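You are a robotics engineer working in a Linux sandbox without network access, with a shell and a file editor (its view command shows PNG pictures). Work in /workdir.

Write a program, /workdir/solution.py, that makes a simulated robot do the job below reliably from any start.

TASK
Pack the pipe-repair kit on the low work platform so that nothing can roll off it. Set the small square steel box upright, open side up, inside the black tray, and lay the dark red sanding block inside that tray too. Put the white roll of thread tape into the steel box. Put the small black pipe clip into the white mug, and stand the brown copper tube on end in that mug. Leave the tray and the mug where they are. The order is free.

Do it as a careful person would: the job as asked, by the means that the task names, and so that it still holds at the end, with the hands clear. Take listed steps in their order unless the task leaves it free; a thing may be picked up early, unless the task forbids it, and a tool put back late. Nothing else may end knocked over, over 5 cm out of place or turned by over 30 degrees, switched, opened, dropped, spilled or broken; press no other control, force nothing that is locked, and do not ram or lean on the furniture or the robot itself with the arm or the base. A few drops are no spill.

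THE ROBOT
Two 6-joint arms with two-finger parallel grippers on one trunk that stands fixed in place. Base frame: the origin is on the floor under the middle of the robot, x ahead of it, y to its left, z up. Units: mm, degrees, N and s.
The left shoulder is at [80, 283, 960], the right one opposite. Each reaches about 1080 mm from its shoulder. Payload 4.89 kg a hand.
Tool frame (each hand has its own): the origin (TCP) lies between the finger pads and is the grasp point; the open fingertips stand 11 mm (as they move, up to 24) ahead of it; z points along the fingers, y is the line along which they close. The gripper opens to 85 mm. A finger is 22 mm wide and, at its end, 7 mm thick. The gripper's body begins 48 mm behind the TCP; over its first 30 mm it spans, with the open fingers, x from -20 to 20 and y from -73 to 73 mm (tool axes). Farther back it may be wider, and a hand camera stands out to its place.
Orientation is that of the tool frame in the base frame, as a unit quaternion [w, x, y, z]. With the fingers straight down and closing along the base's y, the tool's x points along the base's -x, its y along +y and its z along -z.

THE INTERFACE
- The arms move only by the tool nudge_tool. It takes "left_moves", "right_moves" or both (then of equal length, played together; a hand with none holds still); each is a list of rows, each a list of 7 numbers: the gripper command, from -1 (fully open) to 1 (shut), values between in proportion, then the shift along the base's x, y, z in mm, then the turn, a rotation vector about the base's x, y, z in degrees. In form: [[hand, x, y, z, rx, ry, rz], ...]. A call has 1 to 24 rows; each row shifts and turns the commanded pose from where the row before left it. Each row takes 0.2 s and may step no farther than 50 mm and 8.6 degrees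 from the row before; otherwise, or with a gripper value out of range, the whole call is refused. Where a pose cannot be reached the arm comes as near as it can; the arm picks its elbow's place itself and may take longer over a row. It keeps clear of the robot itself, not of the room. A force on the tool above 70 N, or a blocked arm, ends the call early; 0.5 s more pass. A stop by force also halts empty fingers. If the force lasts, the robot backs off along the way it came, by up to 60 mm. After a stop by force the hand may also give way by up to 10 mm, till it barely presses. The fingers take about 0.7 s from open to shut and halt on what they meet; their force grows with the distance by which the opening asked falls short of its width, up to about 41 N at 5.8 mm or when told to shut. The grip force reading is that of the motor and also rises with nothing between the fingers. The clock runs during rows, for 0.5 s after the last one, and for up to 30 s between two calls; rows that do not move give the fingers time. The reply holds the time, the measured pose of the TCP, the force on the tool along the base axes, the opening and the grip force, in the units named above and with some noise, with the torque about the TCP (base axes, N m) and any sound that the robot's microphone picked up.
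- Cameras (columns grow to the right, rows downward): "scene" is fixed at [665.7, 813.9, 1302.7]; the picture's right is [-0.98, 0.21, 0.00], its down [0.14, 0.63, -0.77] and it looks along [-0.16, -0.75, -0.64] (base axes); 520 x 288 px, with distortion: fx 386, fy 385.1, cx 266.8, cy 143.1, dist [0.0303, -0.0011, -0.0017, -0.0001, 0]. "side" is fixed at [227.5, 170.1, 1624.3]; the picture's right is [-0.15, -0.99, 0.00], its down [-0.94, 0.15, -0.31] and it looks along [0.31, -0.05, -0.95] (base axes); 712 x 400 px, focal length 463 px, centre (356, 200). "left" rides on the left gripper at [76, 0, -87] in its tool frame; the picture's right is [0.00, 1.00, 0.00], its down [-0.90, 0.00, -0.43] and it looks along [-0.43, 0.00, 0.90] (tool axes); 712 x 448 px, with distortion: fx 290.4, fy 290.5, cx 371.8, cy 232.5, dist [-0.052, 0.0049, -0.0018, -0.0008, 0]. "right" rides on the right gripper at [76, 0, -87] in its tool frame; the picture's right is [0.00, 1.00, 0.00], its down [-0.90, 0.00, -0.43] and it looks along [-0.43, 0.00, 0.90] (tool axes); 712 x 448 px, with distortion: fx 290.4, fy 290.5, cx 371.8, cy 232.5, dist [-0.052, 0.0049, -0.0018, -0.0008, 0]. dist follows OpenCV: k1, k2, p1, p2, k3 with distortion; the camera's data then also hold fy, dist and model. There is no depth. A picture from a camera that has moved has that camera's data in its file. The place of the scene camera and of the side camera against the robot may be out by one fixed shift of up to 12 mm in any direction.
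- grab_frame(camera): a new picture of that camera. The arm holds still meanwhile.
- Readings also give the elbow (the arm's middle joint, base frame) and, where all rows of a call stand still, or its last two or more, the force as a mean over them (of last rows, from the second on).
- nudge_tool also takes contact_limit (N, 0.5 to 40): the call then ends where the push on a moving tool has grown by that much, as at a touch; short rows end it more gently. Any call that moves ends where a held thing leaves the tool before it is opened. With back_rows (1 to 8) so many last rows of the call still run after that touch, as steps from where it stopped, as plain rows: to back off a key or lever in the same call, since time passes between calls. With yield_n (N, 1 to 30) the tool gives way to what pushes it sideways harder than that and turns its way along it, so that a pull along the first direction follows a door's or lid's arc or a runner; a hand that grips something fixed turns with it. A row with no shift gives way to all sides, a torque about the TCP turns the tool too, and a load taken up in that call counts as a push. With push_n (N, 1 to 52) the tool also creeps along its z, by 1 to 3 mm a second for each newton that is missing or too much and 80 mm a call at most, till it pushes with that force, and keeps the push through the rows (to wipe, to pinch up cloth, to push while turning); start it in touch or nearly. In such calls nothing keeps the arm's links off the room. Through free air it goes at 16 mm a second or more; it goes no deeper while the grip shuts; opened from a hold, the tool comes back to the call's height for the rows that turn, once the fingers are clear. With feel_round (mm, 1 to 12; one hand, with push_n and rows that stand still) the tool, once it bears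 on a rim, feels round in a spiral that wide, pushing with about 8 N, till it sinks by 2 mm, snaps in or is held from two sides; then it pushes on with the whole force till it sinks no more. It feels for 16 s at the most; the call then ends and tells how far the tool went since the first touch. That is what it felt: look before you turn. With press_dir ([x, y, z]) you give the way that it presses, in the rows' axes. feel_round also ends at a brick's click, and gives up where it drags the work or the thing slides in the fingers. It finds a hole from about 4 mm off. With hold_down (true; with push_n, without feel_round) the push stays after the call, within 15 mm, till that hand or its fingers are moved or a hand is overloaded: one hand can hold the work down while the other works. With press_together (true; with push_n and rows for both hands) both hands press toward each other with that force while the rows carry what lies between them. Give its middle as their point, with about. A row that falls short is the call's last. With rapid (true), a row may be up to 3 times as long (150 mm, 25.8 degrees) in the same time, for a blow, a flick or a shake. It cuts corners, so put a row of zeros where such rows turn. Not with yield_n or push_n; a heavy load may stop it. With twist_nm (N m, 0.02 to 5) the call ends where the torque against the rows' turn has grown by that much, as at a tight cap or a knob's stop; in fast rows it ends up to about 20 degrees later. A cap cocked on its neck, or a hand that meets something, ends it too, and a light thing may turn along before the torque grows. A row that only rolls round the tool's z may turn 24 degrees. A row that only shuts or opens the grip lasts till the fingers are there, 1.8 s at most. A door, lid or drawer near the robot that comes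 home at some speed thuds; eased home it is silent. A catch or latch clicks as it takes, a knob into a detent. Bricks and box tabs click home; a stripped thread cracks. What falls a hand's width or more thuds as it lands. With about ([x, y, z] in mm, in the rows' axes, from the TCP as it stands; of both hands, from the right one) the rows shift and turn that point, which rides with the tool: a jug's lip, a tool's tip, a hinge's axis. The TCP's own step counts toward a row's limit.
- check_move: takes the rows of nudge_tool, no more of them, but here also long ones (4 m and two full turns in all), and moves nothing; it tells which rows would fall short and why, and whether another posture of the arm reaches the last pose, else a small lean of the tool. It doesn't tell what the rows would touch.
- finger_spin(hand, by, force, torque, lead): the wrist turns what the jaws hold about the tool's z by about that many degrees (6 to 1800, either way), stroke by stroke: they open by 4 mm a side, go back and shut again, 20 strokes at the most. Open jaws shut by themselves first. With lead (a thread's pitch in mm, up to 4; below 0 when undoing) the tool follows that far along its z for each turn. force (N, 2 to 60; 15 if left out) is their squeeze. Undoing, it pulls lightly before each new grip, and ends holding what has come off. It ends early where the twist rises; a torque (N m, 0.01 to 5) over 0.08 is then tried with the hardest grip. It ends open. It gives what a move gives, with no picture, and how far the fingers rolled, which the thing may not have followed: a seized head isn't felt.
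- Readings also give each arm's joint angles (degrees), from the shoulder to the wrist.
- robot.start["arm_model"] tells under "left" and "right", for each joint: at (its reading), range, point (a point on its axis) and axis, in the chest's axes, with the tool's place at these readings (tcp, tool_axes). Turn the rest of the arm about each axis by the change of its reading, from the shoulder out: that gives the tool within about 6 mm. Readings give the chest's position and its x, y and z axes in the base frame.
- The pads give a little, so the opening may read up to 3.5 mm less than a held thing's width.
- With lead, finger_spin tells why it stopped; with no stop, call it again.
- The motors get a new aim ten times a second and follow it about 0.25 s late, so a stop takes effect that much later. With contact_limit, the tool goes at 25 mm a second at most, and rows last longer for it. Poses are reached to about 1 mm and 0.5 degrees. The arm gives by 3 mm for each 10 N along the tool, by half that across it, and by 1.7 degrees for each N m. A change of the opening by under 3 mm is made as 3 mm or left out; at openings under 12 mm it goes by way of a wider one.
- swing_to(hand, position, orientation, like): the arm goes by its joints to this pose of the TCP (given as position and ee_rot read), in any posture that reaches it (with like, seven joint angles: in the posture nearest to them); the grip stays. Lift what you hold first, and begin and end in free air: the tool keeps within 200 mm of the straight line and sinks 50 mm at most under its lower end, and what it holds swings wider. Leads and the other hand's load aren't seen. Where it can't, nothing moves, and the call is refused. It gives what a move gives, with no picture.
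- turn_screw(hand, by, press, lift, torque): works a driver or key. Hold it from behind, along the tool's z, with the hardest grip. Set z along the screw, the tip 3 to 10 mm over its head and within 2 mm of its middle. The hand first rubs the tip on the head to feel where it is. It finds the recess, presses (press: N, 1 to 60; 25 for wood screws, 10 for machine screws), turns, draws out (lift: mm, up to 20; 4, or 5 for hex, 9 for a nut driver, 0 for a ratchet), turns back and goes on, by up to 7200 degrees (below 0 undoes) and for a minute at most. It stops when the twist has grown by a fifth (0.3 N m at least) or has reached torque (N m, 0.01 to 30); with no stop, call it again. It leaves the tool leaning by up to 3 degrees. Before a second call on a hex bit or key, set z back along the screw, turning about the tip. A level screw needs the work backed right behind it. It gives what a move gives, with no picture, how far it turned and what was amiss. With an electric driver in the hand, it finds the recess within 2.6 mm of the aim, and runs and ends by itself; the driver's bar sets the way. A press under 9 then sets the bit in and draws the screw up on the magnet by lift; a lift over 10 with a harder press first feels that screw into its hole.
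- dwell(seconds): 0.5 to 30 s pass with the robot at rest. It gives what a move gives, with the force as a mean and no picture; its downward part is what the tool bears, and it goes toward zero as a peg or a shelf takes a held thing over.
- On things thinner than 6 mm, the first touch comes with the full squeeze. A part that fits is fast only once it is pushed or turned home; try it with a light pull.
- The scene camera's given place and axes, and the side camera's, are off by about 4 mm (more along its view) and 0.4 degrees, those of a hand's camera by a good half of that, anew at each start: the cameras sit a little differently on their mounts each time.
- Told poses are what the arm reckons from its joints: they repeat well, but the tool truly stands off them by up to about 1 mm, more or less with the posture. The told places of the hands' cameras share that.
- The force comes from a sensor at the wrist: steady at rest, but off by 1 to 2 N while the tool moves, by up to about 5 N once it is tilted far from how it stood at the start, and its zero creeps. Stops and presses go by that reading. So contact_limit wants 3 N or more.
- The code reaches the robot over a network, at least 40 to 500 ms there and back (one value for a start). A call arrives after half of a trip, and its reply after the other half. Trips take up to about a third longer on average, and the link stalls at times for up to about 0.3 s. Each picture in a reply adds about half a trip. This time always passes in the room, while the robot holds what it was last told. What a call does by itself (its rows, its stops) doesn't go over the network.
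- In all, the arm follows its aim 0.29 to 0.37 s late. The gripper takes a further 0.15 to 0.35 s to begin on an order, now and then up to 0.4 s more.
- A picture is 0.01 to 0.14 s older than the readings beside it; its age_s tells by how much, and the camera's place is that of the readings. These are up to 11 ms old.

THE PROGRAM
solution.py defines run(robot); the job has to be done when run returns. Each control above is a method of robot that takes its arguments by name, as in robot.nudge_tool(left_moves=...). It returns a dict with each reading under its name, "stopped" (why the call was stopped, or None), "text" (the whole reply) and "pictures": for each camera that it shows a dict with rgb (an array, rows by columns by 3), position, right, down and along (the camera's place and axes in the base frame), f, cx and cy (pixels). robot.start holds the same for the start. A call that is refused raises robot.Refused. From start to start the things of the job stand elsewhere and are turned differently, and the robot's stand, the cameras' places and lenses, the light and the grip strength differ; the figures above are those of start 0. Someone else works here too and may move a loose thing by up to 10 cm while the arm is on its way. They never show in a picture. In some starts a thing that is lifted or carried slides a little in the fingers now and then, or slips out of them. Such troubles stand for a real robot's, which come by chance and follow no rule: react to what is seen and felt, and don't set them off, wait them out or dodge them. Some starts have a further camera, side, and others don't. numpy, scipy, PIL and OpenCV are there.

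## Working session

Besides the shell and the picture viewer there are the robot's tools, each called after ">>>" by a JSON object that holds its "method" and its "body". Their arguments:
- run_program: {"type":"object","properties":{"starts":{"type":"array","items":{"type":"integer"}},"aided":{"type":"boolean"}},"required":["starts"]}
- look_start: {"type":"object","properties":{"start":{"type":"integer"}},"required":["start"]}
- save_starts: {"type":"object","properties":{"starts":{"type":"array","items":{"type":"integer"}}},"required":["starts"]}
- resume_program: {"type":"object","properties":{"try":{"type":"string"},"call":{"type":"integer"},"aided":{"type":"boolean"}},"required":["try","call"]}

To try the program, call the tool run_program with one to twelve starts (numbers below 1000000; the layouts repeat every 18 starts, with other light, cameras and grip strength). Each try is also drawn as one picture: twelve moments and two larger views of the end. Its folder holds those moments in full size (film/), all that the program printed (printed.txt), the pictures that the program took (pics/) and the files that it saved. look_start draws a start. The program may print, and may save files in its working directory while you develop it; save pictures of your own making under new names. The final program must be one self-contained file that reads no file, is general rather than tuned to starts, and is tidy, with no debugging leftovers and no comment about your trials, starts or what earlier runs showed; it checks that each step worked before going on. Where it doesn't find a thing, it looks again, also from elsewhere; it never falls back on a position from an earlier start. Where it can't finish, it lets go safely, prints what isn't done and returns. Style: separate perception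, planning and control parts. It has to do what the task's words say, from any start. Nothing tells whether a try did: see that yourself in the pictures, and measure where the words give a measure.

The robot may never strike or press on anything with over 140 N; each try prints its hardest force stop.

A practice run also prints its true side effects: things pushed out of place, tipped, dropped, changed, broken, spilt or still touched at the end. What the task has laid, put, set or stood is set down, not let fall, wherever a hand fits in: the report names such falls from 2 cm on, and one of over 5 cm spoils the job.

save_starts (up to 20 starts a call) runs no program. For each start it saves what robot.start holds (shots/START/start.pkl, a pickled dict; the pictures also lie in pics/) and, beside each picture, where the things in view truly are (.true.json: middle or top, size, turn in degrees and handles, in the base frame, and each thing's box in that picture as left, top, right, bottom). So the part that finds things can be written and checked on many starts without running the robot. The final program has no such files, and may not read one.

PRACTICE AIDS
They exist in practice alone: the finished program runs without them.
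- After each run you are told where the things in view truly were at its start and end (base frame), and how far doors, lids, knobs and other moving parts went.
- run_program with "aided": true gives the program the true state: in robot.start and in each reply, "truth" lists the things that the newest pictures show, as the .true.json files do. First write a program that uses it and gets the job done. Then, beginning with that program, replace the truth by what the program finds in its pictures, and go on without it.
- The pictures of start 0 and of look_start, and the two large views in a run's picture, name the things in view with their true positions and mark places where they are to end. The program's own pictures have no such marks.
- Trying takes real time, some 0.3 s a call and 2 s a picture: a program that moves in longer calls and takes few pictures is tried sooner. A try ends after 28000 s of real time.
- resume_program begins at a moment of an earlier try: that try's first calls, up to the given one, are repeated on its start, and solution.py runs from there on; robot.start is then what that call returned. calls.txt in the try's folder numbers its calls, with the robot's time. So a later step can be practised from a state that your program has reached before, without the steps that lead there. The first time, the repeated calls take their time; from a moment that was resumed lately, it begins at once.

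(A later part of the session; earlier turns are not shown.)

>>> {"method": "run_program", "body": {"starts": [4,6,8,10,12,13], "aided": true}}

```text
start 4: the program ran to its end; ended at 103 s after 43 calls; force stops 0; side effects: none; picture: runs/015_start4/film.png
truly, at the start (base frame, mm): steel back box middle [536.0, -46.0, 581.0], turned 136.0 degrees; tray top [619.0, 104.0, 573.0], turned 133.0 degrees; abrasive block middle [798.0, -70.0, 581.0], turned 57.0 degrees; thread tape roll middle [712.0, -13.0, 577.0], turned -64.0 degrees; steel back box top [536.0, -46.0, 572.0], turned 136.0 degrees; 20 mm black clip middle [819.0, -199.0, 575.0], turned -151.0 degrees; site mug top [484.0, 205.0, 575.0], turned 127.0 degrees; tarnished copper pipe middle [900.0, -198.0, 582.0], turned -44.0 degrees; patterned mug middle [473.0, 220.0, 622.0], turned 127.0 degrees; paperwork tray middle [619.0, 104.0, 586.0], turned 133.0 degrees
truly, at the end (base frame, mm): steel back box middle [536.0, -46.0, 582.0], turned 136.0 degrees; tray top [619.0, 104.0, 573.0], turned 133.0 degrees; abrasive block middle [798.0, -70.0, 581.0], turned 57.0 degrees; thread tape roll middle [712.0, -13.0, 577.0], turned -64.0 degrees; steel back box top [536.0, -46.0, 572.0], turned 136.0 degrees; 20 mm black clip middle [489.0, 210.0, 581.0], turned -128.0 degrees; site mug top [482.0, 200.0, 575.0], turned 123.0 degrees; tarnished copper pipe middle [491.0, 208.0, 707.0], turned -160.0 degrees; patterned mug middle [472.0, 216.0, 622.0], turned 123.0 degrees; paperwork tray middle [619.0, 104.0, 586.0], turned 133.0 degrees; hop-up platform middle [658.0, -14.0, 285.0], turned -59.0 degrees
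along -2.5 gap 25.9 held [ 6. 10. 64.] yaw -120 -> landed [5. 9. 6.] yaw -124 r 10.3
short tube 19.8; sank 0.6 aside 19.9; sank 0.5 aside 19.5; sank 0.3 aside 19.2; err [ 2.8 -3.6  1.3] ->  [  9.   8. 132.] clip [ 7. 10.  6.] mug [-2. -5.  0.]

start 6: the program ran to its end; ended at 75 s after 34 calls; force stops 0; side effects: none; picture: runs/015_start6/film.png
truly, at the start (base frame, mm): steel back box middle [535.0, -36.0, 581.0], turned 35.0 degrees; tray top [638.0, 178.0, 573.0], turned 39.0 degrees; abrasive block middle [715.0, 13.0, 581.0], turned -114.0 degrees; thread tape roll middle [659.0, -178.0, 577.0], turned -45.0 degrees; steel back box top [535.0, -36.0, 572.0], turned 35.0 degrees; 20 mm black clip middle [867.0, -125.0, 575.0], turned -169.0 degrees; site mug top [457.0, 264.0, 575.0], turned -169.0 degrees; tarnished copper pipe middle [763.0, -176.0, 582.0], turned -43.0 degrees; paperwork tray middle [638.0, 178.0, 586.0], turned 39.0 degrees
truly, at the end (base frame, mm): steel back box middle [535.0, -36.0, 582.0], turned 35.0 degrees; tray top [637.0, 177.0, 573.0], turned 38.0 degrees; abrasive block middle [714.0, 12.0, 582.0], turned -114.0 degrees; thread tape roll middle [658.0, -178.0, 578.0], turned -45.0 degrees; steel back box top [535.0, -36.0, 573.0], turned 35.0 degrees; 20 mm black clip middle [452.0, 267.0, 581.0], turned -139.0 degrees; site mug top [461.0, 260.0, 575.0], turned -169.0 degrees; tarnished copper pipe middle [472.0, 249.0, 695.0], turned 30.0 degrees; patterned mug middle [443.0, 256.0, 622.0], turned -169.0 degrees; paperwork tray middle [637.0, 177.0, 586.0], turned 38.0 degrees
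along -5.0 gap 28.1 held [-10.   7.  73.] yaw -131 -> landed [-9.  7.  6.] yaw -142 r 11.4
short tube 21.8; sank 11.6 aside 20.0; err [-0.3 -2.5 -0.5] ->  [ 11. -11. 120.] clip [-9.  7.  6.] mug [ 4. -4.  0.]

start 8: the program ran to its end; ended at 92 s after 39 calls; force stops 0; side effects: none; picture: runs/015_start8/film.png
truly, at the start (base frame, mm): steel back box middle [611.0, -117.0, 581.0], turned 137.0 degrees; tray top [625.0, 167.0, 573.0], turned 30.0 degrees; abrasive block middle [705.0, -44.0, 581.0], turned -132.0 degrees; thread tape roll middle [561.0, 10.0, 577.0], turned 149.0 degrees; steel back box top [611.0, -117.0, 572.0], turned 137.0 degrees; 20 mm black clip middle [747.0, -271.0, 575.0], turned -145.0 degrees; site mug top [515.0, 280.0, 575.0], turned 23.0 degrees; tarnished copper pipe middle [851.0, -196.0, 582.0], turned 89.0 degrees; patterned mug middle [533.0, 287.0, 621.0], turned 23.0 degrees; paperwork tray middle [625.0, 167.0, 586.0], turned 30.0 degrees
truly, at the end (base frame, mm): steel back box middle [611.0, -117.0, 582.0], turned 137.0 degrees; tray top [624.0, 166.0, 573.0], turned 30.0 degrees; abrasive block middle [704.0, -45.0, 582.0], turned -132.0 degrees; thread tape roll middle [561.0, 10.0, 577.0], turned 149.0 degrees; steel back box top [611.0, -117.0, 573.0], turned 137.0 degrees; 20 mm black clip middle [516.0, 288.0, 581.0], turned -96.0 degrees; site mug top [515.0, 275.0, 575.0], turned 26.0 degrees; tarnished copper pipe middle [514.0, 261.0, 695.0], turned -148.0 degrees; patterned mug middle [532.0, 284.0, 622.0], turned 26.0 degrees; paperwork tray middle [624.0, 166.0, 586.0], turned 30.0 degrees
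along -2.5 gap 25.9 held [ 2. 12. 63.] yaw -100 -> landed [0. 9. 6.] yaw -100 r 9.0
short tube 22.8; sank -0.1 aside 18.6; sank 11.5 aside 18.5; err [ 0.5  1.  -1.2] ->  [ -1. -14. 120.] clip [ 1. 13.  6.] mug [ 0. -5.  0.]

start 10: the program ran to its end; ended at 101 s after 45 calls; force stops 0; side effects: none; picture: runs/015_start10/film.png
truly, at the start (base frame, mm): steel back box middle [634.0, -77.0, 581.0], turned 37.0 degrees; tray top [673.0, 203.0, 573.0], turned 29.0 degrees; abrasive block middle [747.0, -10.0, 581.0], turned 147.0 degrees; thread tape roll middle [875.0, -126.0, 577.0], turned 35.0 degrees; steel back box top [634.0, -77.0, 572.0], turned 37.0 degrees; 20 mm black clip middle [830.0, -73.0, 575.0], turned -155.0 degrees; site mug top [530.0, 301.0, 575.0], turned 52.0 degrees; tarnished copper pipe middle [800.0, -184.0, 582.0], turned -45.0 degrees; patterned mug middle [541.0, 316.0, 621.0], turned 52.0 degrees; paperwork tray middle [673.0, 203.0, 586.0], turned 29.0 degrees
truly, at the end (base frame, mm): steel back box middle [634.0, -77.0, 582.0], turned 37.0 degrees; tray top [672.0, 203.0, 573.0], turned 29.0 degrees; abrasive block middle [747.0, -11.0, 581.0], turned 147.0 degrees; thread tape roll middle [874.0, -127.0, 577.0], turned 35.0 degrees; steel back box top [634.0, -77.0, 572.0], turned 37.0 degrees; 20 mm black clip middle [521.0, 299.0, 581.0], turned -88.0 degrees; site mug top [532.0, 300.0, 575.0], turned 56.0 degrees; tarnished copper pipe middle [548.0, 300.0, 695.0], turned -150.0 degrees; patterned mug middle [543.0, 316.0, 622.0], turned 56.0 degrees; paperwork tray middle [672.0, 203.0, 586.0], turned 29.0 degrees; hop-up platform middle [656.0, 56.0, 285.0], turned -60.0 degrees
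along -5.0 gap 28.1 held [  6. -10.  72.] yaw -150 -> landed [-4. -2.  6.] yaw -97 r 4.5
short tube 20.3; sank 0.2 aside 19.7; sank 0.3 aside 20.1; sank 12.0 aside 18.8; err [-2.2  0.8  0.8] ->  [ 16.   0. 120.] clip [-11.  -1.   6.] mug [ 2. -1.  0.]

start 12: the program ran to its end; ended at 88 s after 39 calls; force stops 0; side effects: none; picture: runs/015_start12/film.png
truly, at the start (base frame, mm): steel back box middle [630.0, -53.0, 581.0], turned -45.0 degrees; tray top [664.0, 172.0, 573.0], turned -45.0 degrees; abrasive block middle [773.0, 36.0, 581.0], turned -92.0 degrees; thread tape roll middle [694.0, -142.0, 577.0], turned -45.0 degrees; steel back box top [630.0, -53.0, 572.0], turned -45.0 degrees; 20 mm black clip middle [871.0, -141.0, 575.0], turned -107.0 degrees; site mug top [435.0, 278.0, 575.0], turned -132.0 degrees; tarnished copper pipe middle [813.0, -44.0, 582.0], turned 53.0 degrees; patterned mug middle [422.0, 264.0, 622.0], turned -132.0 degrees; paperwork tray middle [664.0, 172.0, 586.0], turned -45.0 degrees
truly, at the end (base frame, mm): steel back box middle [630.0, -53.0, 582.0], turned -45.0 degrees; tray top [663.0, 171.0, 573.0], turned -45.0 degrees; abrasive block middle [772.0, 35.0, 581.0], turned -92.0 degrees; thread tape roll middle [694.0, -143.0, 577.0], turned -45.0 degrees; steel back box top [630.0, -53.0, 573.0], turned -45.0 degrees; 20 mm black clip middle [435.0, 288.0, 582.0], turned -81.0 degrees; site mug top [437.0, 275.0, 576.0], turned -134.0 degrees; tarnished copper pipe middle [440.0, 260.0, 696.0], turned -151.0 degrees; patterned mug middle [424.0, 262.0, 622.0], turned -134.0 degrees; paperwork tray middle [663.0, 171.0, 587.0], turned -45.0 degrees
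along -5.0 gap 28.1 held [11.  5. 73.] yaw -70 -> landed [4. 9. 6.] yaw -75 r 9.8
short tube 25.3; sank 0.5 aside 20.1; sank 11.2 aside 18.9; err [-2.7 -2.7 -3.7] ->  [  3. -15. 120.] clip [-2. 13.  6.] mug [ 2. -3.  1.]

start 13: the program ran to its end; ended at 96 s after 42 calls; force stops 0; side effects: none; picture: runs/015_start13/film.png
truly, at the start (base frame, mm): steel back box middle [651.0, -25.0, 581.0], turned 134.0 degrees; tray top [607.0, 143.0, 573.0], turned -45.0 degrees; abrasive block middle [794.0, 52.0, 581.0], turned 118.0 degrees; thread tape roll middle [694.0, -142.0, 577.0], turned -45.0 degrees; steel back box top [651.0, -25.0, 572.0], turned 134.0 degrees; 20 mm black clip middle [906.0, -98.0, 575.0], turned 115.0 degrees; site mug top [585.0, 384.0, 575.0], turned -110.0 degrees; tarnished copper pipe middle [856.0, -167.0, 582.0], turned 147.0 degrees; patterned mug middle [579.0, 366.0, 621.0], turned -110.0 degrees; paperwork tray middle [607.0, 143.0, 586.0], turned -45.0 degrees
truly, at the end (base frame, mm): steel back box middle [650.0, -26.0, 582.0], turned 134.0 degrees; tray top [607.0, 143.0, 573.0], turned -45.0 degrees; abrasive block middle [793.0, 51.0, 581.0], turned 118.0 degrees; thread tape roll middle [694.0, -143.0, 577.0], turned -45.0 degrees; steel back box top [650.0, -26.0, 572.0], turned 134.0 degrees; 20 mm black clip middle [591.0, 390.0, 581.0], turned 126.0 degrees; site mug top [581.0, 382.0, 575.0], turned -107.0 degrees; tarnished copper pipe middle [569.0, 375.0, 695.0], turned 28.0 degrees; patterned mug middle [576.0, 365.0, 622.0], turned -107.0 degrees; paperwork tray middle [607.0, 143.0, 587.0], turned -45.0 degrees
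along -5.0 gap 28.0 held [ 6. 11. 72.] yaw 150 -> landed [3. 9. 6.] yaw 113 r 9.5
short tube 20.5; sank 0.2 aside 19.3; sank 0.1 aside 19.1; sank 11.5 aside 18.2; err [ 0.3 -0.8  1.4] ->  [-12.  -7. 120.] clip [10.  8.  6.] mug [-4. -2.  0.]
```

```bash
cd /workdir && ls && wc -l src/*.py && cat build.sh buildx.sh && cat src/a_base.py
```

```text
__pycache__
build.sh
buildx.sh
cal.pkl
devlib.py
ed.py
pdev.py
pics
runs
shots
show.py
solution.py
src
src_v1
start0
stats.pkl
t1.py
t10.py
t11.py
t12.py
t13.py
t14.py
t15.py
t16.py
t17.py
t18.py
t19.py
t2.py
t20.py
t3.py
t4.py
t5.py
t6.py
t7.py
t8.py
t9.py
util.py
view
  186 src/a_base.py
  567 src/b_perc.py
  164 src/c_arm.py
   61 src/collect.py
  255 src/d_plan.py
  110 src/e_ctl.py
  335 src/f_job.py
   14 src/x_chk.py
   19 src/x_drop.py
   18 src/x_lib.py
   28 src/x_probe.py
   50 src/z_dev.py
 1807 total
#!/bin/sh
cd /workdir/src
if [ "$1" = final ]; then cat a_base.py b_perc.py c_arm.py d_plan.py e_ctl.py f_job.py | grep -v '^ *note(' > ../solution.py
else cat a_base.py b_perc.py c_arm.py d_plan.py e_ctl.py f_job.py z_dev.py > ../solution.py; fi
python -m py_compile ../solution.py
cd /workdir/src; cat a_base.py b_perc.py c_arm.py d_plan.py e_ctl.py f_job.py z_dev.py "$@" > ../solution.py; python -m py_compile ../solution.py
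"""Pack the pipe-repair kit: box and block into the tray, tape into the box, clip and tube into the mug.

The parts of this file are geometry, perception, planning, control and the job itself.
Lengths are in mm and angles in degrees. Poses are 4 x 4 matrices in the base frame, and the
pose of a thing is that of the middle of its body.
"""
import itertools
from collections import Counter, namedtuple

import cv2
import numpy as np
from scipy import ndimage
from scipy.spatial.transform import Rotation

# ======================================================================================
# The kit and the gripper
# ======================================================================================

SIZE = {
    "tray": np.array([200.0, 150.0, 35.0]),
    "mug": np.array([86.0, 86.0, 105.0]),
    "box": np.array([72.0, 72.0, 25.0]),
    "block": np.array([100.0, 65.0, 25.0]),
    "tape": np.array([52.0, 52.0, 16.0]),
    "clip": np.array([28.0, 26.0, 12.0]),
    "tube": np.array([240.0, 27.5, 27.5]),
}
PLATFORM = (725.0, 305.0)
FLOOR = {"tray": 4.0, "box": 3.0, "mug": 6.0, "block": 25.0}     # how high above its foot a thing bears another
WALL = 3.0                                      # of tray and box
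TAPE_HOLE = 25.0
MUG_BORE = (30.0, 39.5)                         # inner radius at the floor and at the rim
MUG_HANDLE_REACH = 83.0

DESTINATION = {"box": "tray", "block": "tray", "tape": "box", "clip": "mug", "tube": "mug"}
COMES_AFTER = {"tape": ["box"], "tube": ["clip"]}

CAMERA = np.array([76.0, 0.0, -87.0])           # a hand camera's place in the tool frame
FULL_GAP = 85.0
PAD_WIDTH, PAD_THICKNESS = 22.0, 8.0


def tip_reach(gap):
    """How far the fingertips stand ahead of the TCP: they swing on links as the jaws shut."""
    def link(opening):
        return np.sqrt(57.5 ** 2 - (opening / 2 - 5.7) ** 2)
    return 11.0 + link(gap) - link(FULL_GAP)


Load = namedtuple("Load", "name in_tool")       # a held thing and its pose in the tool frame


class Trouble(Exception):
    """A step did not go as planned; the scene has to be looked at afresh."""


# ======================================================================================
# Geometry
# ======================================================================================

UP = np.array([0.0, 0.0, 1.0])
FINGERS_DOWN = np.diag([-1.0, 1.0, -1.0, 1.0])


def unit(v):
    return v / np.maximum(np.linalg.norm(v, axis=-1, keepdims=True), 1e-9)


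def wrap(angle, period=360.0):
    return (angle + period / 2) % period - period / 2


def shift(x=0.0, y=0.0, z=0.0):
    pose = np.eye(4)
    pose[:3, 3] = x, y, z
    return pose


def turn(x=0.0, y=0.0, z=0.0):
    """The pose turned by this rotation vector."""
    pose = np.eye(4)
    pose[:3, :3] = Rotation.from_rotvec([x, y, z], degrees=True).as_matrix()
    return pose


def motions(vectors):
    """Poses from rows of shift and rotation vector."""
    poses = np.tile(np.eye(4), (len(vectors), 1, 1))
    poses[:, :3, :3] = Rotation.from_rotvec(vectors[:, 3:], degrees=True).as_matrix()
    poses[:, :3, 3] = vectors[:, :3]
    return poses


def inverse(pose):
    return np.linalg.inv(pose)


def apply(poses, points):
    """Points (n, 3) carried by one pose or by a stack of poses."""
    return points @ np.swapaxes(poses[..., :3, :3], -1, -2) + poses[..., None, :3, 3]


def rotation_between(a, b):
    return Rotation.from_matrix(b[:3, :3] @ a[:3, :3].T).as_rotvec(degrees=True)


def distance(a, b):
    return float(np.linalg.norm(a[:3, 3] - b[:3, 3]))


def heading(vector):
    return float(np.degrees(np.arctan2(vector[1], vector[0])))


def angle_between(a, b):
    return float(np.degrees(np.arccos(np.clip(unit(a) @ unit(b), -1.0, 1.0))))


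def level(position, yaw):
    return shift(*position) @ turn(z=yaw)


def half_height(name, pose):
    """How far a thing reaches above and below its middle."""
    if name == "tube":
        slope = abs(pose[2, 0])
        return (slope * SIZE[name][0] + np.sqrt(max(1 - slope ** 2, 0.0)) * SIZE[name][1]) / 2
    if name in ("tape", "mug"):
        slope = abs(pose[2, 2])
        return (slope * SIZE[name][2] + np.sqrt(max(1 - slope ** 2, 0.0)) * SIZE[name][0]) / 2
    return float(np.abs(pose[2, :3]) @ SIZE[name] / 2)


def top_of(name, pose):
    return pose[2, 3] + half_height(name, pose)


def floor_of(container, pose):
    return pose[2, 3] - SIZE[container][2] / 2 + FLOOR[container]


def ring(radius, count):
    angles = np.linspace(0, 2 * np.pi, count, endpoint=False)
    return radius * np.stack([np.cos(angles), np.sin(angles), 0 * angles], -1)


def box_distance(points, half):
    beyond = np.abs(points) - half
    return np.linalg.norm(np.maximum(beyond, 0), axis=-1) + np.minimum(beyond.max(-1), 0)


def cylinder_distance(radial, axial, radius, half_length):
    return box_distance(np.stack([radial, axial], -1), np.array([radius, half_length]))


def surface_distance(name, pose, points):
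    """Signed distance from points to a thing. Containers are hollow, and the mug may have its handle anywhere."""
    p = (points - pose[:3, 3]) @ pose[:3, :3]
    half = SIZE[name] / 2
    radial = np.hypot(p[..., 0], p[..., 1])
    if name == "tube":
        return cylinder_distance(np.hypot(p[..., 1], p[..., 2]), p[..., 0], half[1], half[0])
    if name == "tape":
        return cylinder_distance(radial, p[..., 2], half[0], half[2])
    if name == "mug":
        solid = np.minimum(cylinder_distance(radial, p[..., 2], half[0], half[2]),
                           cylinder_distance(radial, p[..., 2] + 4, MUG_HANDLE_REACH, half[2] - 8))
        hollow = np.interp(p[..., 2], (-half[2], half[2]), MUG_BORE) - radial
        return np.where(hollow > 0, np.hypot(hollow, np.maximum(p[..., 2] - half[2], 0)), solid)
    if name in ("tray", "box"):
        hollow = box_distance(p[..., :2], half[:2] - WALL)
        return np.maximum(box_distance(p, half), -hollow)
    return box_distance(p, half)


def covers(name, pose, point):
    """Whether a point lies above, below or in a thing."""
    x, y, z = apply(inverse(pose), np.array([[*point[:2], pose[2, 3]]]))[0]
    if name in ("tape", "mug"):
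        return np.hypot(x, y) < SIZE[name][0] / 2
    return box_distance(np.array([x, y, z]), SIZE[name] / 2) < 0


def tube_foot(pose):
    """The middle of the end that the tube's x axis points to."""
    return pose[:3, 3] + pose[:3, 0] * SIZE["tube"][0] / 2
```

```bash
cd /workdir && cat src/b_perc.py
```

```text
# ======================================================================================
# Perception: pictures
# ======================================================================================

OPPONENTS = np.float32([[1 / 3, 1, 0], [1 / 3, -1, 1], [1 / 3, 0, -1]])    # light, red and yellow from RGB
CONTRAST = np.float32([1, 1.5, 1.5])


def blur(image, sigma):
    return cv2.GaussianBlur(image, (0, 0), sigma)


def ramp(values, low, high):
    return np.clip((values - low) / (high - low), 0, 1)


def slopes(image):
    return cv2.Sobel(image, cv2.CV_32F, 1, 0, scale=1 / 8), cv2.Sobel(image, cv2.CV_32F, 0, 1, scale=1 / 8)


def sample(image, pixels, how=cv2.INTER_LINEAR):
    """The image's values at a two-dimensional array of (column, row) places; zero outside it."""
    pixels = np.clip(pixels, -9, 9999).astype(np.float32)
    return cv2.remap(image, pixels, None, how)


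def thin_edges(tones, faint):
    """Edges one pixel wide, each as the cosine and sine of twice its normal's angle."""
    gx, gy = (np.atleast_3d(g) for g in slopes(tones))
    cos, sin = (gx * gx - gy * gy).sum(-1), 2 * (gx * gy).sum(-1)
    power = np.hypot(cos, sin) + 1e-9
    angle = np.arctan2(sin, cos) / 2
    normal = np.dstack([np.cos(angle), np.sin(angle)])
    places = np.dstack(np.meshgrid(np.arange(power.shape[1]), np.arange(power.shape[0])))
    step = normal / np.abs(normal).max(-1, keepdims=True)
    crest = (power >= sample(power, places + step)) & (power > sample(power, places - step))
    weight = crest * np.linalg.norm(step, axis=-1) / (power + faint ** 2)
    return np.dstack([cos * weight, sin * weight]).astype(np.float32)


def likeness(name, tones):
    """How much each pixel looks like a thing, from its tones against those of the platform."""
    light, red, yellow = np.moveaxis(tones, -1, 0)
    warm = red + yellow
    if name == "block":
        return ramp(red - yellow, 0.15, 0.5)
    if name == "tube":
        return ramp(warm, 0.1, 0.5) * ramp(-light, 0.2, 0.9) * ramp(yellow - red, -0.5, -0.3)
    if name == "tape":
        return ramp(-yellow, 0.04, 0.17) * ramp(light, -0.7, 0.0)
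    if name == "box":
        return ramp(-warm, 0.0, 0.18) * ramp(light, -1.5, -0.9) * ramp(-light, -0.3, 0.1)
    if name == "mug":
        return ramp(-warm, -0.15, 0.1) * ramp(light, -1.2, 0.0)
    if name == "clip":
        return ramp(-light, 0.35, 1.1) * ramp(-warm, -0.32, -0.05)
    return ramp(-light, 0.3, 1.0) * ramp(-warm, -0.4, -0.1)


class View:
    """One picture of a hand's camera, with the parts masked that the hand itself hides."""

    def __init__(self, picture, tool, gap, mount, load=None):
        self.tool, self.gap = tool, gap
        self.axes = np.array([picture["right"], picture["down"], picture["along"]], float)
        self.eye = np.array(picture["position"], float) + tool[:3, :3] @ mount
        self.focal = np.array([picture["f"], picture.get("fy", picture["f"])])
        self.centre = np.array([picture["cx"], picture["cy"]])
        self.distortion = np.array(picture.get("dist", np.zeros(5)), float)
        rgb = blur(picture["rgb"].astype(np.float32), 0.8) + 8
        self.light = rgb.mean(-1)
        self.tones = np.log(rgb) @ OPPONENTS
        self.edges = thin_edges(rgb @ OPPONENTS * CONTRAST, 0.035 * blur(self.light, 2.0))
        self.white = None
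        self.beside_fingers = self._free_of(finger_parts(gap))
        self.beside_load = self.beside_fingers * self._free_of([load_corners(load)] if load else [])
        self.load = load
        self._fields = {}

    def _free_of(self, parts):
        free = np.ones(self.tones.shape[:2], np.uint8)
        for corners in parts:
            pixels = self.project(apply(self.tool, corners))
            pixels = pixels[pixels[:, 0] > -999]
            if len(pixels) > 2:
                cv2.fillConvexPoly(free, cv2.convexHull(pixels.astype(np.int32)), 0)
        return cv2.erode(free, np.ones((9, 9), np.uint8), borderValue=0).astype(np.float32)

    def free(self, name=None):
        """Where the named thing can be seen."""
        return self.beside_fingers if self.load and self.load.name == name else self.beside_load

    def project(self, points):
        """The pixels of points; those far outside the field of view come out at -9999."""
        local = (points - self.eye) @ self.axes.T
        depth = np.maximum(local[..., 2], 1e-3)
        x, y = local[..., 0] / depth, local[..., 1] / depth
        r2 = np.minimum(x * x + y * y, 9.0)
        k1, k2, p1, p2, k3 = self.distortion
        gain = 1 + r2 * (k1 + r2 * (k2 + r2 * k3))
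        bent = np.stack([x * gain + 2 * p1 * x * y + p2 * (r2 + 2 * x * x),
                         y * gain + 2 * p2 * x * y + p1 * (r2 + 2 * y * y)], -1)
        return np.where((r2 < 6.0)[..., None], bent * self.focal + self.centre, -9999.0)

    def balance(self, platform, fallback):
        """Take the lit platform's tones as the measure for all others."""
        pixels = self.project(platform.grid(8.0, -15.0))
        seen = sample(self.tones, pixels)[sample(self.beside_load, pixels) > 0.99]
        self.white = fallback
        if len(seen) > 150 or fallback is None:
            seen = seen if len(seen) > 20 else self.tones[self.beside_load > 0]
            low, high = np.percentile(seen[:, 0], [60, 92])
            self.white = np.median(seen[(seen[:, 0] >= low) & (seen[:, 0] <= high)], axis=0)
        return self.white

    def likeness(self, name):
        if name not in self._fields:
            self._fields[name] = likeness(name, self.tones - self.white).astype(np.float32)
        return self._fields[name]

    def field(self, name, sigma):
        """Edges and slopes of a thing's likeness, blurred, and scaled to one on a clean outline."""
        if (name, sigma) not in self._fields:
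            layers = np.dstack([self.edges, *slopes(self.likeness(name))]) * self.free(name)[..., None]
            self._fields[name, sigma] = blur(layers, sigma) * np.float32(2.5 * sigma)
        return self._fields[name, sigma]


def finger_parts(gap):
    """Corners of convex parts, in the tool frame, that cover the gripper as its camera sees it."""
    tip, inner = tip_reach(gap), gap / 2
    parts = [np.array([(x, y, z) for x in (-20, 22) for y in (-45, 45) for z in (-50, -60)], float)]
    for side in (-1, 1):
        pad = [(x, y, z) for x in (-11, 11) for y in (inner, inner + 8) for z in (tip, tip - 38)]
        link = [(x, y, z) for x in (-14, 15) for y, z in
                ((inner + 3, tip - 38), (inner + 14, tip - 17), (inner + 33, tip - 48), (inner + 2, tip - 55))]
        crank = [(x, y, z) for x in (-14, 20) for y, z in
                 ((inner + 2, tip - 48), (inner + 33, tip - 48), (72, -66), (10, -66))]
        parts += [np.array(part, float) * [1, side, 1] for part in (pad, link, crank)]
    return parts


def load_corners(load):
    """Corners of a box round the thing in the hand, with room for it to have slid."""
    half = SIZE[load.name] / 2 + 4
    along = np.linspace(-1, 1, 9)
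    return apply(load.in_tool, np.array(list(itertools.product(along, (-1, 1), (-1, 1)))) * half)


def calibrate_mount(views):
    """The error of a camera's told place, in the tool frame, from where it shows the open fingertips."""
    inner = views[0].gap / 2
    run = np.linspace(0, 1, 12)[:, None]
    segments = [((-11, inner, -24), (-11, inner, 4), (0, -1, 0)),
                ((-6, inner, 11), (6, inner, 11), (0, -1, 0)),
                ((9.9, inner + 1.5, 9.9), (9.9, inner + 6, 9.9), (1, 0, 0)),
                ((11, inner + 7.5, -2), (11, inner + 7.5, 5), (0, 1, 0))]
    points = np.concatenate([(a + run * np.subtract(b, a)) * [1, side, 1] for a, b, _ in segments for side in (-1, 1)])
    tangents = np.concatenate([np.tile(unit(np.subtract(b, a)) * [1, side, 1], (len(run), 1))
                               for a, b, _ in segments for side in (-1, 1)])
    outward = np.concatenate([np.tile(np.multiply(out, [1, side, 1]), (len(run), 1))
                              for _, _, out in segments for side in (-1, 1)])
    view = views[0]
    normals = image_normals(view, view.tool, points, tangents, outward)
    bright = np.mean([np.exp(v.tones[..., 0]) for v in views], axis=0).astype(np.float32)

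    def score(offsets, sigma):
        field = np.dstack(slopes(blur(np.log(bright), sigma) + blur(bright, sigma) / bright.mean()))
        pixels = view.project(apply(view.tool, points - offsets[:, None, :]))
        return (sample(field, pixels) * normals).sum(-1).mean(-1)

    return search(score, np.full(3, 3.0), (4.0, 1.0))[0]


def search(score, spread, stages, rounds=5, count=240):
    """Maximise score(offsets, stage) round zero by the cross-entropy method, from coarse stages to fine."""
    random = np.random.default_rng(0)
    best, covariance = np.zeros(len(spread)), np.diag(spread ** 2)
    for stage in stages:
        for _ in range(rounds):
            offsets = random.multivariate_normal(best, covariance, count, method="eigh")
            offsets[0] = best
            scores = score(offsets, stage)
            order = np.argsort(-scores)
            best, top = offsets[order[0]], scores[order[0]]
            deviations = offsets[order[:count // 8]] - best
            covariance = 0.8 * deviations.T @ deviations / len(deviations) + 0.05 * covariance
        covariance = covariance + np.diag(spread ** 2) / 50
    return best, float(top)


# ======================================================================================
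# Perception: outlines of the things, and fitting them to pictures
# ======================================================================================

Outline = namedtuple("Outline", "points tangents outward edge_weight border_weight")

ROUNDING = {"tray": 1.0, "mug": 0.5, "box": 0.5, "block": 1.3, "tape": 0.0, "clip": 0.0, "tube": 0.3}
CLIP_SHAPE = [(-13, -12.5), (13, -12.5), (12, 12), (10, 12), (10, -7.5), (-10, -7.5), (-10, 12), (-12, 12)]


def footprint(name):
    """The corners, anticlockwise, of the loops that bound a thing seen from above; holes run clockwise."""
    half = SIZE[name] / 2 - ROUNDING[name]
    if name == "clip":
        return [np.c_[CLIP_SHAPE, np.zeros(len(CLIP_SHAPE))]]
    if name == "tape":
        return [ring(half[0], 40), ring(TAPE_HOLE / 2, 20)[::-1]]
    if name == "mug":
        return [ring(half[0], 60)]
    return [np.array([(-1, -1, 0), (1, -1, 0), (1, 1, 0), (-1, 1, 0)]) * half]


def loop_points(corners, spacing):
    """Points, tangents and outward normals along a closed loop."""
    points, tangents = [], []
    for a, b in zip(corners, np.roll(corners, -1, axis=0)):
        count = max(int(round(np.linalg.norm(b - a) / spacing)), 1)
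        points += [a + (b - a) * (i + 0.5) / count for i in range(count)]
        tangents += [unit(b - a)] * count
    return np.array(points), np.array(tangents), np.cross(tangents, UP)


def outline(name, pose, eye):
    """The edges of a thing, in its own frame, that are seen from the eye, and which of them border it."""
    eye = apply(inverse(pose), eye[None])[0]
    half = SIZE[name] / 2 - ROUNDING[name]
    if name == "tube":
        points, tangents, walls = (np.roll(v, 1, axis=1) for v in loop_points(ring(half[1], 24), 99.0))
        axis, reach = np.array([1.0, 0.0, 0.0]), half[0]
    else:
        spacing = max(2.0, half[0] / 12)
        points, tangents, walls = map(np.concatenate, zip(*(loop_points(c, spacing) for c in footprint(name))))
        axis, reach = UP, half[2]
    parts = []
    for end in (1, -1):
        at = points + end * reach * axis
        cap_seen = end * (eye @ axis) > reach
        wall_seen = ((eye - at) * walls).sum(-1) > 0
        keep = wall_seen | cap_seen
        if name == "mug":
            keep &= end > 0
        if name == "tape" and not cap_seen:
            keep &= (points * walls).sum(-1) > 0
        border = wall_seen != cap_seen
        outward = walls + end * axis
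        parts.append((at[keep], tangents[keep], outward[keep], np.full(keep.sum(), 1.0 if cap_seen else 0.7), border[keep] * 1.0))
    if name == "tube":
        lateral = eye * [0, 1, 1]
        towards = min(half[1] / np.linalg.norm(lateral), 0.99)
        for side in (1, -1):
            normal = towards * unit(lateral) + side * np.sqrt(1 - towards ** 2) * np.cross(axis, unit(lateral))
            at = np.linspace(-0.97, 0.97, 30)[:, None] * reach * axis + half[1] * normal
            weight = np.full(30, 0.5)    # the sides tell nothing of where the tube ends
            parts.append((at, np.tile(axis, (30, 1)), np.tile(normal, (30, 1)), weight, weight))
    return Outline(*map(np.concatenate, zip(*parts)))


def image_normals(view, pose, points, tangents, outward):
    """The outward normals of edges as they lie in a picture."""
    here = view.project(apply(pose, points))
    along = unit(view.project(apply(pose, points + 0.5 * tangents)) - here)
    normals = along[:, ::-1] * [1, -1]
    away = view.project(apply(pose, points + 0.5 * outward)) - here
    return normals * np.where((normals * away).sum(-1) < 0, -1, 1)[:, None]


Match = namedtuple("Match", "pose score fill seen")
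INSET = {"block": 4.0, "tube": 4.0, "tape": 3.0, "box": 6.0, "mug": 2.0, "tray": 5.0, "clip": 1.0}
COLOUR_WEIGHT = {"block": 1.5, "tube": 1.0, "tape": 0.7, "box": 0.5, "mug": 0.0, "tray": 0.7, "clip": 2.0}


class Matcher:
    """Scores poses of a thing, all near one pose, by how well its outline lies on a picture's edges."""

    def __init__(self, name, pose, view, softness, hidden_by=None, colour=True):
        shape = outline(name, pose, view.eye)
        places = apply(pose, shape.points)
        seen = sample(view.free(name), view.project(places)[None])[0] > 0.99
        for other, other_pose in (hidden_by or {}).items():
            seen &= ~hidden(places, view.eye, other, other_pose)
        nx, ny = image_normals(view, pose, shape.points, shape.tangents, shape.outward)[seen].T
        edge, border = shape.edge_weight[seen], shape.border_weight[seen] * COLOUR_WEIGHT[name] * colour
        self.weights = np.stack([edge * (nx * nx - ny * ny), edge * 2 * nx * ny, -border * nx, -border * ny], -1)
        self.total = edge.sum() + border.sum()
        self.view, self.points, self.seen = view, shape.points[seen], seen.mean()
        self.name, self.inner = name, (shape.points - INSET[name] * shape.outward)[seen]
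        scale = view.focal[0] / np.linalg.norm(pose[:3, 3] - view.eye)
        self.field = view.field(name, float(np.clip(np.round(softness * scale * 2) / 2, 1.0, 12.0)))

    def __call__(self, poses):
        if not len(self.points):
            return np.zeros(len(poses))
        return (sample(self.field, self.view.project(apply(poses, self.points))) * self.weights).sum((1, 2))

    def fill(self, pose):
        """How much the picture looks like the thing just inside its outline, summed over the points."""
        if not len(self.points):
            return 0.0
        return sample(self.view.likeness(self.name), self.view.project(apply(pose, self.inner))[None]).sum()


def hidden(points, eye, name, pose):
    """Which points lie behind a thing, seen from the eye."""
    ray = points[:, None] + np.linspace(3, 170, 24)[:, None] * unit(eye - points)[:, None]
    return (surface_distance(name, pose, ray) < 0.5).any(1)


def fit(name, pose, views, spread, axes=np.eye(4), hidden_by=None):
    """Refine a pose. Spread gives the doubt in shift and turn along the given axes; zero holds one fixed."""
    spread = np.array(spread, float)
    pivot = shift(*pose[:3, 3] - axes[:3, 3]) @ axes
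    local = inverse(pivot) @ pose
    matchers = {}

    def score(offsets, softness):
        poses = pivot @ motions(offsets) @ local
        if softness not in matchers:
            matchers[softness] = [Matcher(name, poses[0], view, softness, hidden_by) for view in views]
        quality = sum(m(poses) for m in matchers[softness]) / max(sum(m.total for m in matchers[softness]), 1.0)
        return quality - 0.01 * ((offsets / np.maximum(spread, 1e-3)) ** 2).sum(-1)

    stages = [s for s in (6.0, 3.0) if s < spread[:3].max() * 0.8] + [1.5, 0.7]
    offset, best = search(score, spread, stages, rounds=4, count=160)
    pose, last = (pivot @ motions(offset[None]) @ local)[0], matchers[stages[-1]]
    fill = sum(m.fill(pose) for m in last) / max(sum(len(m.points) for m in last), 1)
    return Match(pose, best, float(fill), max(m.seen for m in last))


# ======================================================================================
# Perception: the platform, and searching it for things
# ======================================================================================

class Patch:
    """A level rectangle in the room."""

    def __init__(self, pose, length, width):
        self.pose, self.half = pose, np.array([length, width]) / 2

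    @property
    def z(self):
        return float(self.pose[2, 3])

    def grid(self, cell, margin=0.0, above=0.0):
        x, y = np.meshgrid(*(np.arange(-h - margin, h + margin, cell) for h in self.half))
        return apply(self.pose, np.dstack([x, y, np.full_like(x, above)]))

    def inset(self, points):
        """How far inside its edge points lie."""
        return -box_distance(apply(inverse(self.pose), np.atleast_2d(points))[:, :2], self.half)


def agreement(view_sets, points, cell):
    """How alike the textures are where one camera's pictures show these points: high where a surface is there."""
    total, pairs = 0.0, 0.0
    for views in view_sets:
        textures = []
        for view in views:
            pixels = view.project(points)
            light = sample(blur(view.tones[..., 0], cell / 3.5), pixels)
            free = cv2.erode(sample(view.free(), pixels), np.ones((5, 5), np.uint8))
            texture = (light - blur(light, 2.0)) * free
            textures.append((texture / np.sqrt(blur(texture ** 2, 3.0) + 0.03 ** 2), free))
        for (a, a_free), (b, b_free) in itertools.combinations(textures, 2):
            total, pairs = total + blur(a * b, 3.0), pairs + a_free * b_free
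    return ramp(total / np.maximum(pairs, 1.0), 0.25, 0.6), np.minimum(pairs, 1.0)


def find_platform(view_sets):
    """The work platform: the level rectangle in front of the robot on which the pictures agree."""
    room = Patch(level((680, 0, 0), 0), 1000, 1400)

    def area(z, cell):
        return agreement(view_sets, room.grid(cell, above=z), cell)[0].sum()

    z = max(np.arange(380, 760, 6.0), key=lambda z: area(z, 6.0))
    z = max(np.arange(z - 6, z + 6.1, 1.0), key=lambda z: area(z, 4.0))
    cell = 5.0
    points = room.grid(cell, above=z)
    flat, covered = agreement(view_sets, points, cell)
    votes = ((flat - 0.25) * covered).astype(np.float32)
    window = Patch(np.eye(4), 160 * cell, 160 * cell).grid(cell, cell / 2)

    def best_place(yaw):
        inside = Patch(turn(z=yaw), *PLATFORM).inset(window.reshape(-1, 3)).reshape(window.shape[:2]) > 0
        scores = cv2.filter2D(votes, -1, (inside / inside.sum()).astype(np.float32), borderType=cv2.BORDER_CONSTANT)
        return scores.max(), yaw, points[np.unravel_index(scores.argmax(), scores.shape)]

    score, yaw, centre = max((best_place(yaw) for yaw in range(0, 180, 2)), key=lambda found: found[0])
    return Patch(level(centre, yaw), *PLATFORM) if score > 0.05 else None


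def templates(name, yaw, cell):
    """Kernels for a thing seen from above: its colour against its surroundings, and its top edges."""
    half = SIZE[name] / 2
    radius = int((np.hypot(*half[:2]) + 14) / cell)
    loops = footprint(name)
    inside = np.zeros((2 * radius + 1,) * 2, np.uint8)
    corners = [apply(turn(z=yaw), loop) for loop in loops]
    cv2.fillPoly(inside, [np.round((c[:, :2] / cell + radius) * 16).astype(np.int32) for c in corners], 1, shift=4)
    if name == "clip":
        inside = cv2.dilate(inside, np.ones((3, 3), np.uint8))
    away = ndimage.distance_transform_edt(1 - inside) * cell
    around = (away > 3) & (away < 12)
    colour = inside / inside.sum() - around / around.sum()
    edges = np.zeros(inside.shape + (2,))
    points, _, normals = map(np.concatenate, zip(*(loop_points(c, cell / 2) for c in corners)))
    columns, rows = np.round(points[:, :2] / cell + radius).astype(int).T
    nx, ny = normals[:, 0], normals[:, 1]
    np.add.at(edges, (rows, columns), np.stack([nx * nx - ny * ny, 2 * nx * ny], -1) / len(points))
    return np.dstack([colour * COLOUR_WEIGHT[name], edges]).astype(np.float32)


YAW_STEPS = {"tray": range(0, 180, 5), "block": range(0, 180, 10), "box": range(0, 90, 6),
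             "tube": range(0, 180, 3), "clip": range(0, 360, 20), "tape": [0], "mug": [0]}


def candidates(name, views, area, count):
    """The likeliest poses of a thing that lies on this level patch, best first."""
    cell = 1.5 if name in ("clip", "tape") else 2.0
    height = SIZE[name][2]
    points = area.grid(cell, SIZE[name][0] / 2 + 10, height / 2 if name in ("tube", "clip") else height)
    layers, cover = 0.0, 0.0
    for view in views:
        pixels = view.project(points)
        sight = unit(view.eye - points)[..., 2]
        weight = (cv2.erode(sample(view.free(), pixels), np.ones((3, 3), np.uint8)) * sight ** 4).astype(np.float32)
        edges = thin_edges(sample(view.tones, pixels) * CONTRAST, 0.05)
        layers = layers + np.dstack([sample(view.likeness(name), pixels), blur(edges, 1.2) * 3]) * weight[..., None]
        cover = cover + weight
    layers = (layers / (cover[..., None] + 0.02)).astype(np.float32)
    maps = np.array([sum(cv2.filter2D(layers[..., i], -1, kernel[..., i], borderType=cv2.BORDER_CONSTANT) for i in range(3))
                     for kernel in (templates(name, yaw, cell) for yaw in YAW_STEPS[name])])
    best = maps.max(0)
    best[area.inset(points.reshape(-1, 3)).reshape(best.shape) < 0] = -9
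    found = []
    for _ in range(count):
        row, column = np.unravel_index(best.argmax(), best.shape)
        yaw = YAW_STEPS[name][maps[:, row, column].argmax()] + heading(area.pose[:3, 0])
        found.append((level((*points[row, column, :2], area.z + height / 2), yaw), float(best[row, column])))
        cv2.circle(best, (int(column), int(row)), int(max(SIZE[name][1] / 2, 20) / cell), -9, -1)
    return found


# ======================================================================================
# Perception: what is known of the scene
# ======================================================================================

SEARCH_ORDER = ("mug", "tray", "block", "box", "tape", "tube", "clip")
SEEN_ON = {"block": ["tray"], "box": ["tray", "block"], "tape": ["tray", "block", "box"],
           "tube": ["tray", "block", "box"], "clip": ["block"]}
LEAST_LOOK = {"tray": 0.6, "mug": 0.5, "box": 0.6, "block": 1.2, "tape": 0.75, "clip": 0.9, "tube": 0.9}
LEAST_SCORE = {"tray": 0.33, "mug": 0.45, "box": 0.33, "block": 0.3, "tape": 0.35, "clip": 0.14, "tube": 0.27}
LEAST_SCORE_IN_MUG = 0.29
LEAST_FILL = {"tray": 0.4, "mug": 0.2, "box": 0.25, "block": 0.6, "tape": 0.4, "clip": 0.2, "tube": 0.15}
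YAW_DOUBT = {"tray": 1.5, "mug": 0.0, "box": 4.0, "block": 4.0, "tape": 0.0, "clip": 10.0, "tube": 1.5}


def convincing(name, match):
    return match.seen > 0.2 and match.score > LEAST_SCORE[name] and match.fill > LEAST_FILL[name]


class Scene:
    """The platform and the poses of the things, as last seen."""

    def __init__(self):
        self.platform = None
        self.things = {}
        self.empty_spots = []      # (name, pose) where a thing seemed to be and was not
        self.failed_grasps = []    # tool poses that did not get hold of anything

    def others(self, name):
        return {other: pose for other, pose in self.things.items() if other != name}

    def around(self, name, reach):
        """The patch of platform round a thing."""
        return Patch(level((*self.things[name][:2, 3], self.platform.z), 0), 2 * reach, 2 * reach)

    def support(self, name, point):
        """The height of what a thing would lie on at this point, or None where something else is seen there."""
        under = [other for other in SEARCH_ORDER[:SEARCH_ORDER.index(name)]
                 if other in self.things and covers(other, self.things[other], point)]
        if self.platform.inset(point)[0] < -25 or not set(under) <= set(SEEN_ON.get(name, [])):
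            return None
        return max((floor_of(other, self.things[other]) for other in under), default=self.platform.z)

    def distrust(self, name):
        self.empty_spots.append((name, self.things[name]))

    def find(self, name, views, area):
        """Search an area for a thing and note its pose; tells whether it is there."""
        def credit(candidate):
            pose, look = candidate
            return look - 0.25 * sum(other == name and distance(pose, spot) < 20 for other, spot in self.empty_spots)

        for pose, look in sorted(candidates(name, views, area, 6), key=credit, reverse=True):
            height = self.support(name, pose[:3, 3])
            if height is not None and credit((pose, look)) > LEAST_LOOK[name]:
                pose[2, 3] = height + SIZE[name][2] / 2
                match = fit(name, pose, views, (3, 3, 3, 0, 0, YAW_DOUBT[name]), hidden_by=self.others(name))
                note("look", name, look)
                if convincing(name, match):
                    self.things[name] = match.pose
                    return True
        return False

    def track(self, name, views, z_doubt=0.0):
        """Tell whether a thing is still about where it was, and refine the pose of one that is seen from near by."""
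        pose = self.things[name]
        doubt = (0 if name == "tube" else 3, 3, z_doubt, 0, 0, YAW_DOUBT[name] / 2)
        match = fit(name, pose, views, doubt, axes=pose, hidden_by=self.others(name))
        if not convincing(name, match) or distance(match.pose, pose) > 9:
            return False
        if name not in ("mug", "tray"):
            self.things[name] = match.pose
        return True

    def find_clip_in_mug(self, views):
        """Look for the clip's edges on the mug's dark floor."""
        mug = self.things["mug"]
        middle = (*mug[:2, 3], floor_of("mug", mug) + SIZE["clip"][2] / 2)
        steps = np.arange(-15.0, 15.1, 1.5)
        shifts = np.array([shift(x, y) for x in steps for y in steps if np.hypot(x, y) <= 15])
        found = []
        for yaw in range(0, 360, 8):
            poses = shifts @ level(middle, yaw)
            matchers = [Matcher("clip", level(middle, yaw), view, 0.7, colour=False) for view in views]
            scores = sum(m(poses) for m in matchers) / max(sum(m.total for m in matchers), 1.0)
            found.append((scores.max(), poses[scores.argmax()]))
        score, pose = max(found, key=lambda pair: pair[0])
        note("clip in mug", float(score), (pose - mug)[:2, 3], heading(pose[:3, 0]))
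        if score > LEAST_SCORE_IN_MUG:
            self.things["clip"] = pose
        return score > LEAST_SCORE_IN_MUG

    def find_tube_in_mug(self, views):
        """Look for the tube in the mug: upright near its wall, or leaning on the rim."""
        mug = self.things["mug"]
        floor = np.r_[mug[:2, 3], floor_of("mug", mug)]
        starts = [level(floor, yaw) @ shift(x=foot) @ turn(y=lean) @ shift(z=SIZE["tube"][0] / 2) @ turn(y=90)
                  for foot, lean in ((0, 0), (8, 0), (15, 0), (15, 7), (0, 15), (-15, 23)) for yaw in range(0, 360, 15)]

        def promise(pose):
            matchers = [Matcher("tube", pose, view, 3.0, self.others("tube")) for view in views]
            return sum(m(pose[None])[0] for m in matchers)

        matches = [fit("tube", pose, views, (4, 4, 4, 2, 2, 0), hidden_by=self.others("tube"))
                   for pose in sorted(starts, key=promise)[-3:]]
        best = max(matches, key=lambda match: match.score)
        if convincing("tube", best):
            self.things["tube"] = best.pose
        return convincing("tube", best)


def measure_load(view):
    """Where the held thing sits now, or None: between the pads it can only slide and turn in their plane."""
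    name, in_tool = view.load
    before = view.tool @ in_tool
    for doubt in (1, 3):
        spread = (4 * doubt, 0.3, 3 * doubt, 0.3, (3 if name == "tube" else 6) * doubt, 0.3)
        match = fit(name, before, [view], spread, axes=view.tool)
        if convincing(name, match):
            too_slight = name == "tube" and np.linalg.norm(tube_foot(match.pose) - tube_foot(before)) < 10
            return view.load if too_slight else Load(name, inverse(view.tool) @ match.pose)
    return None
```

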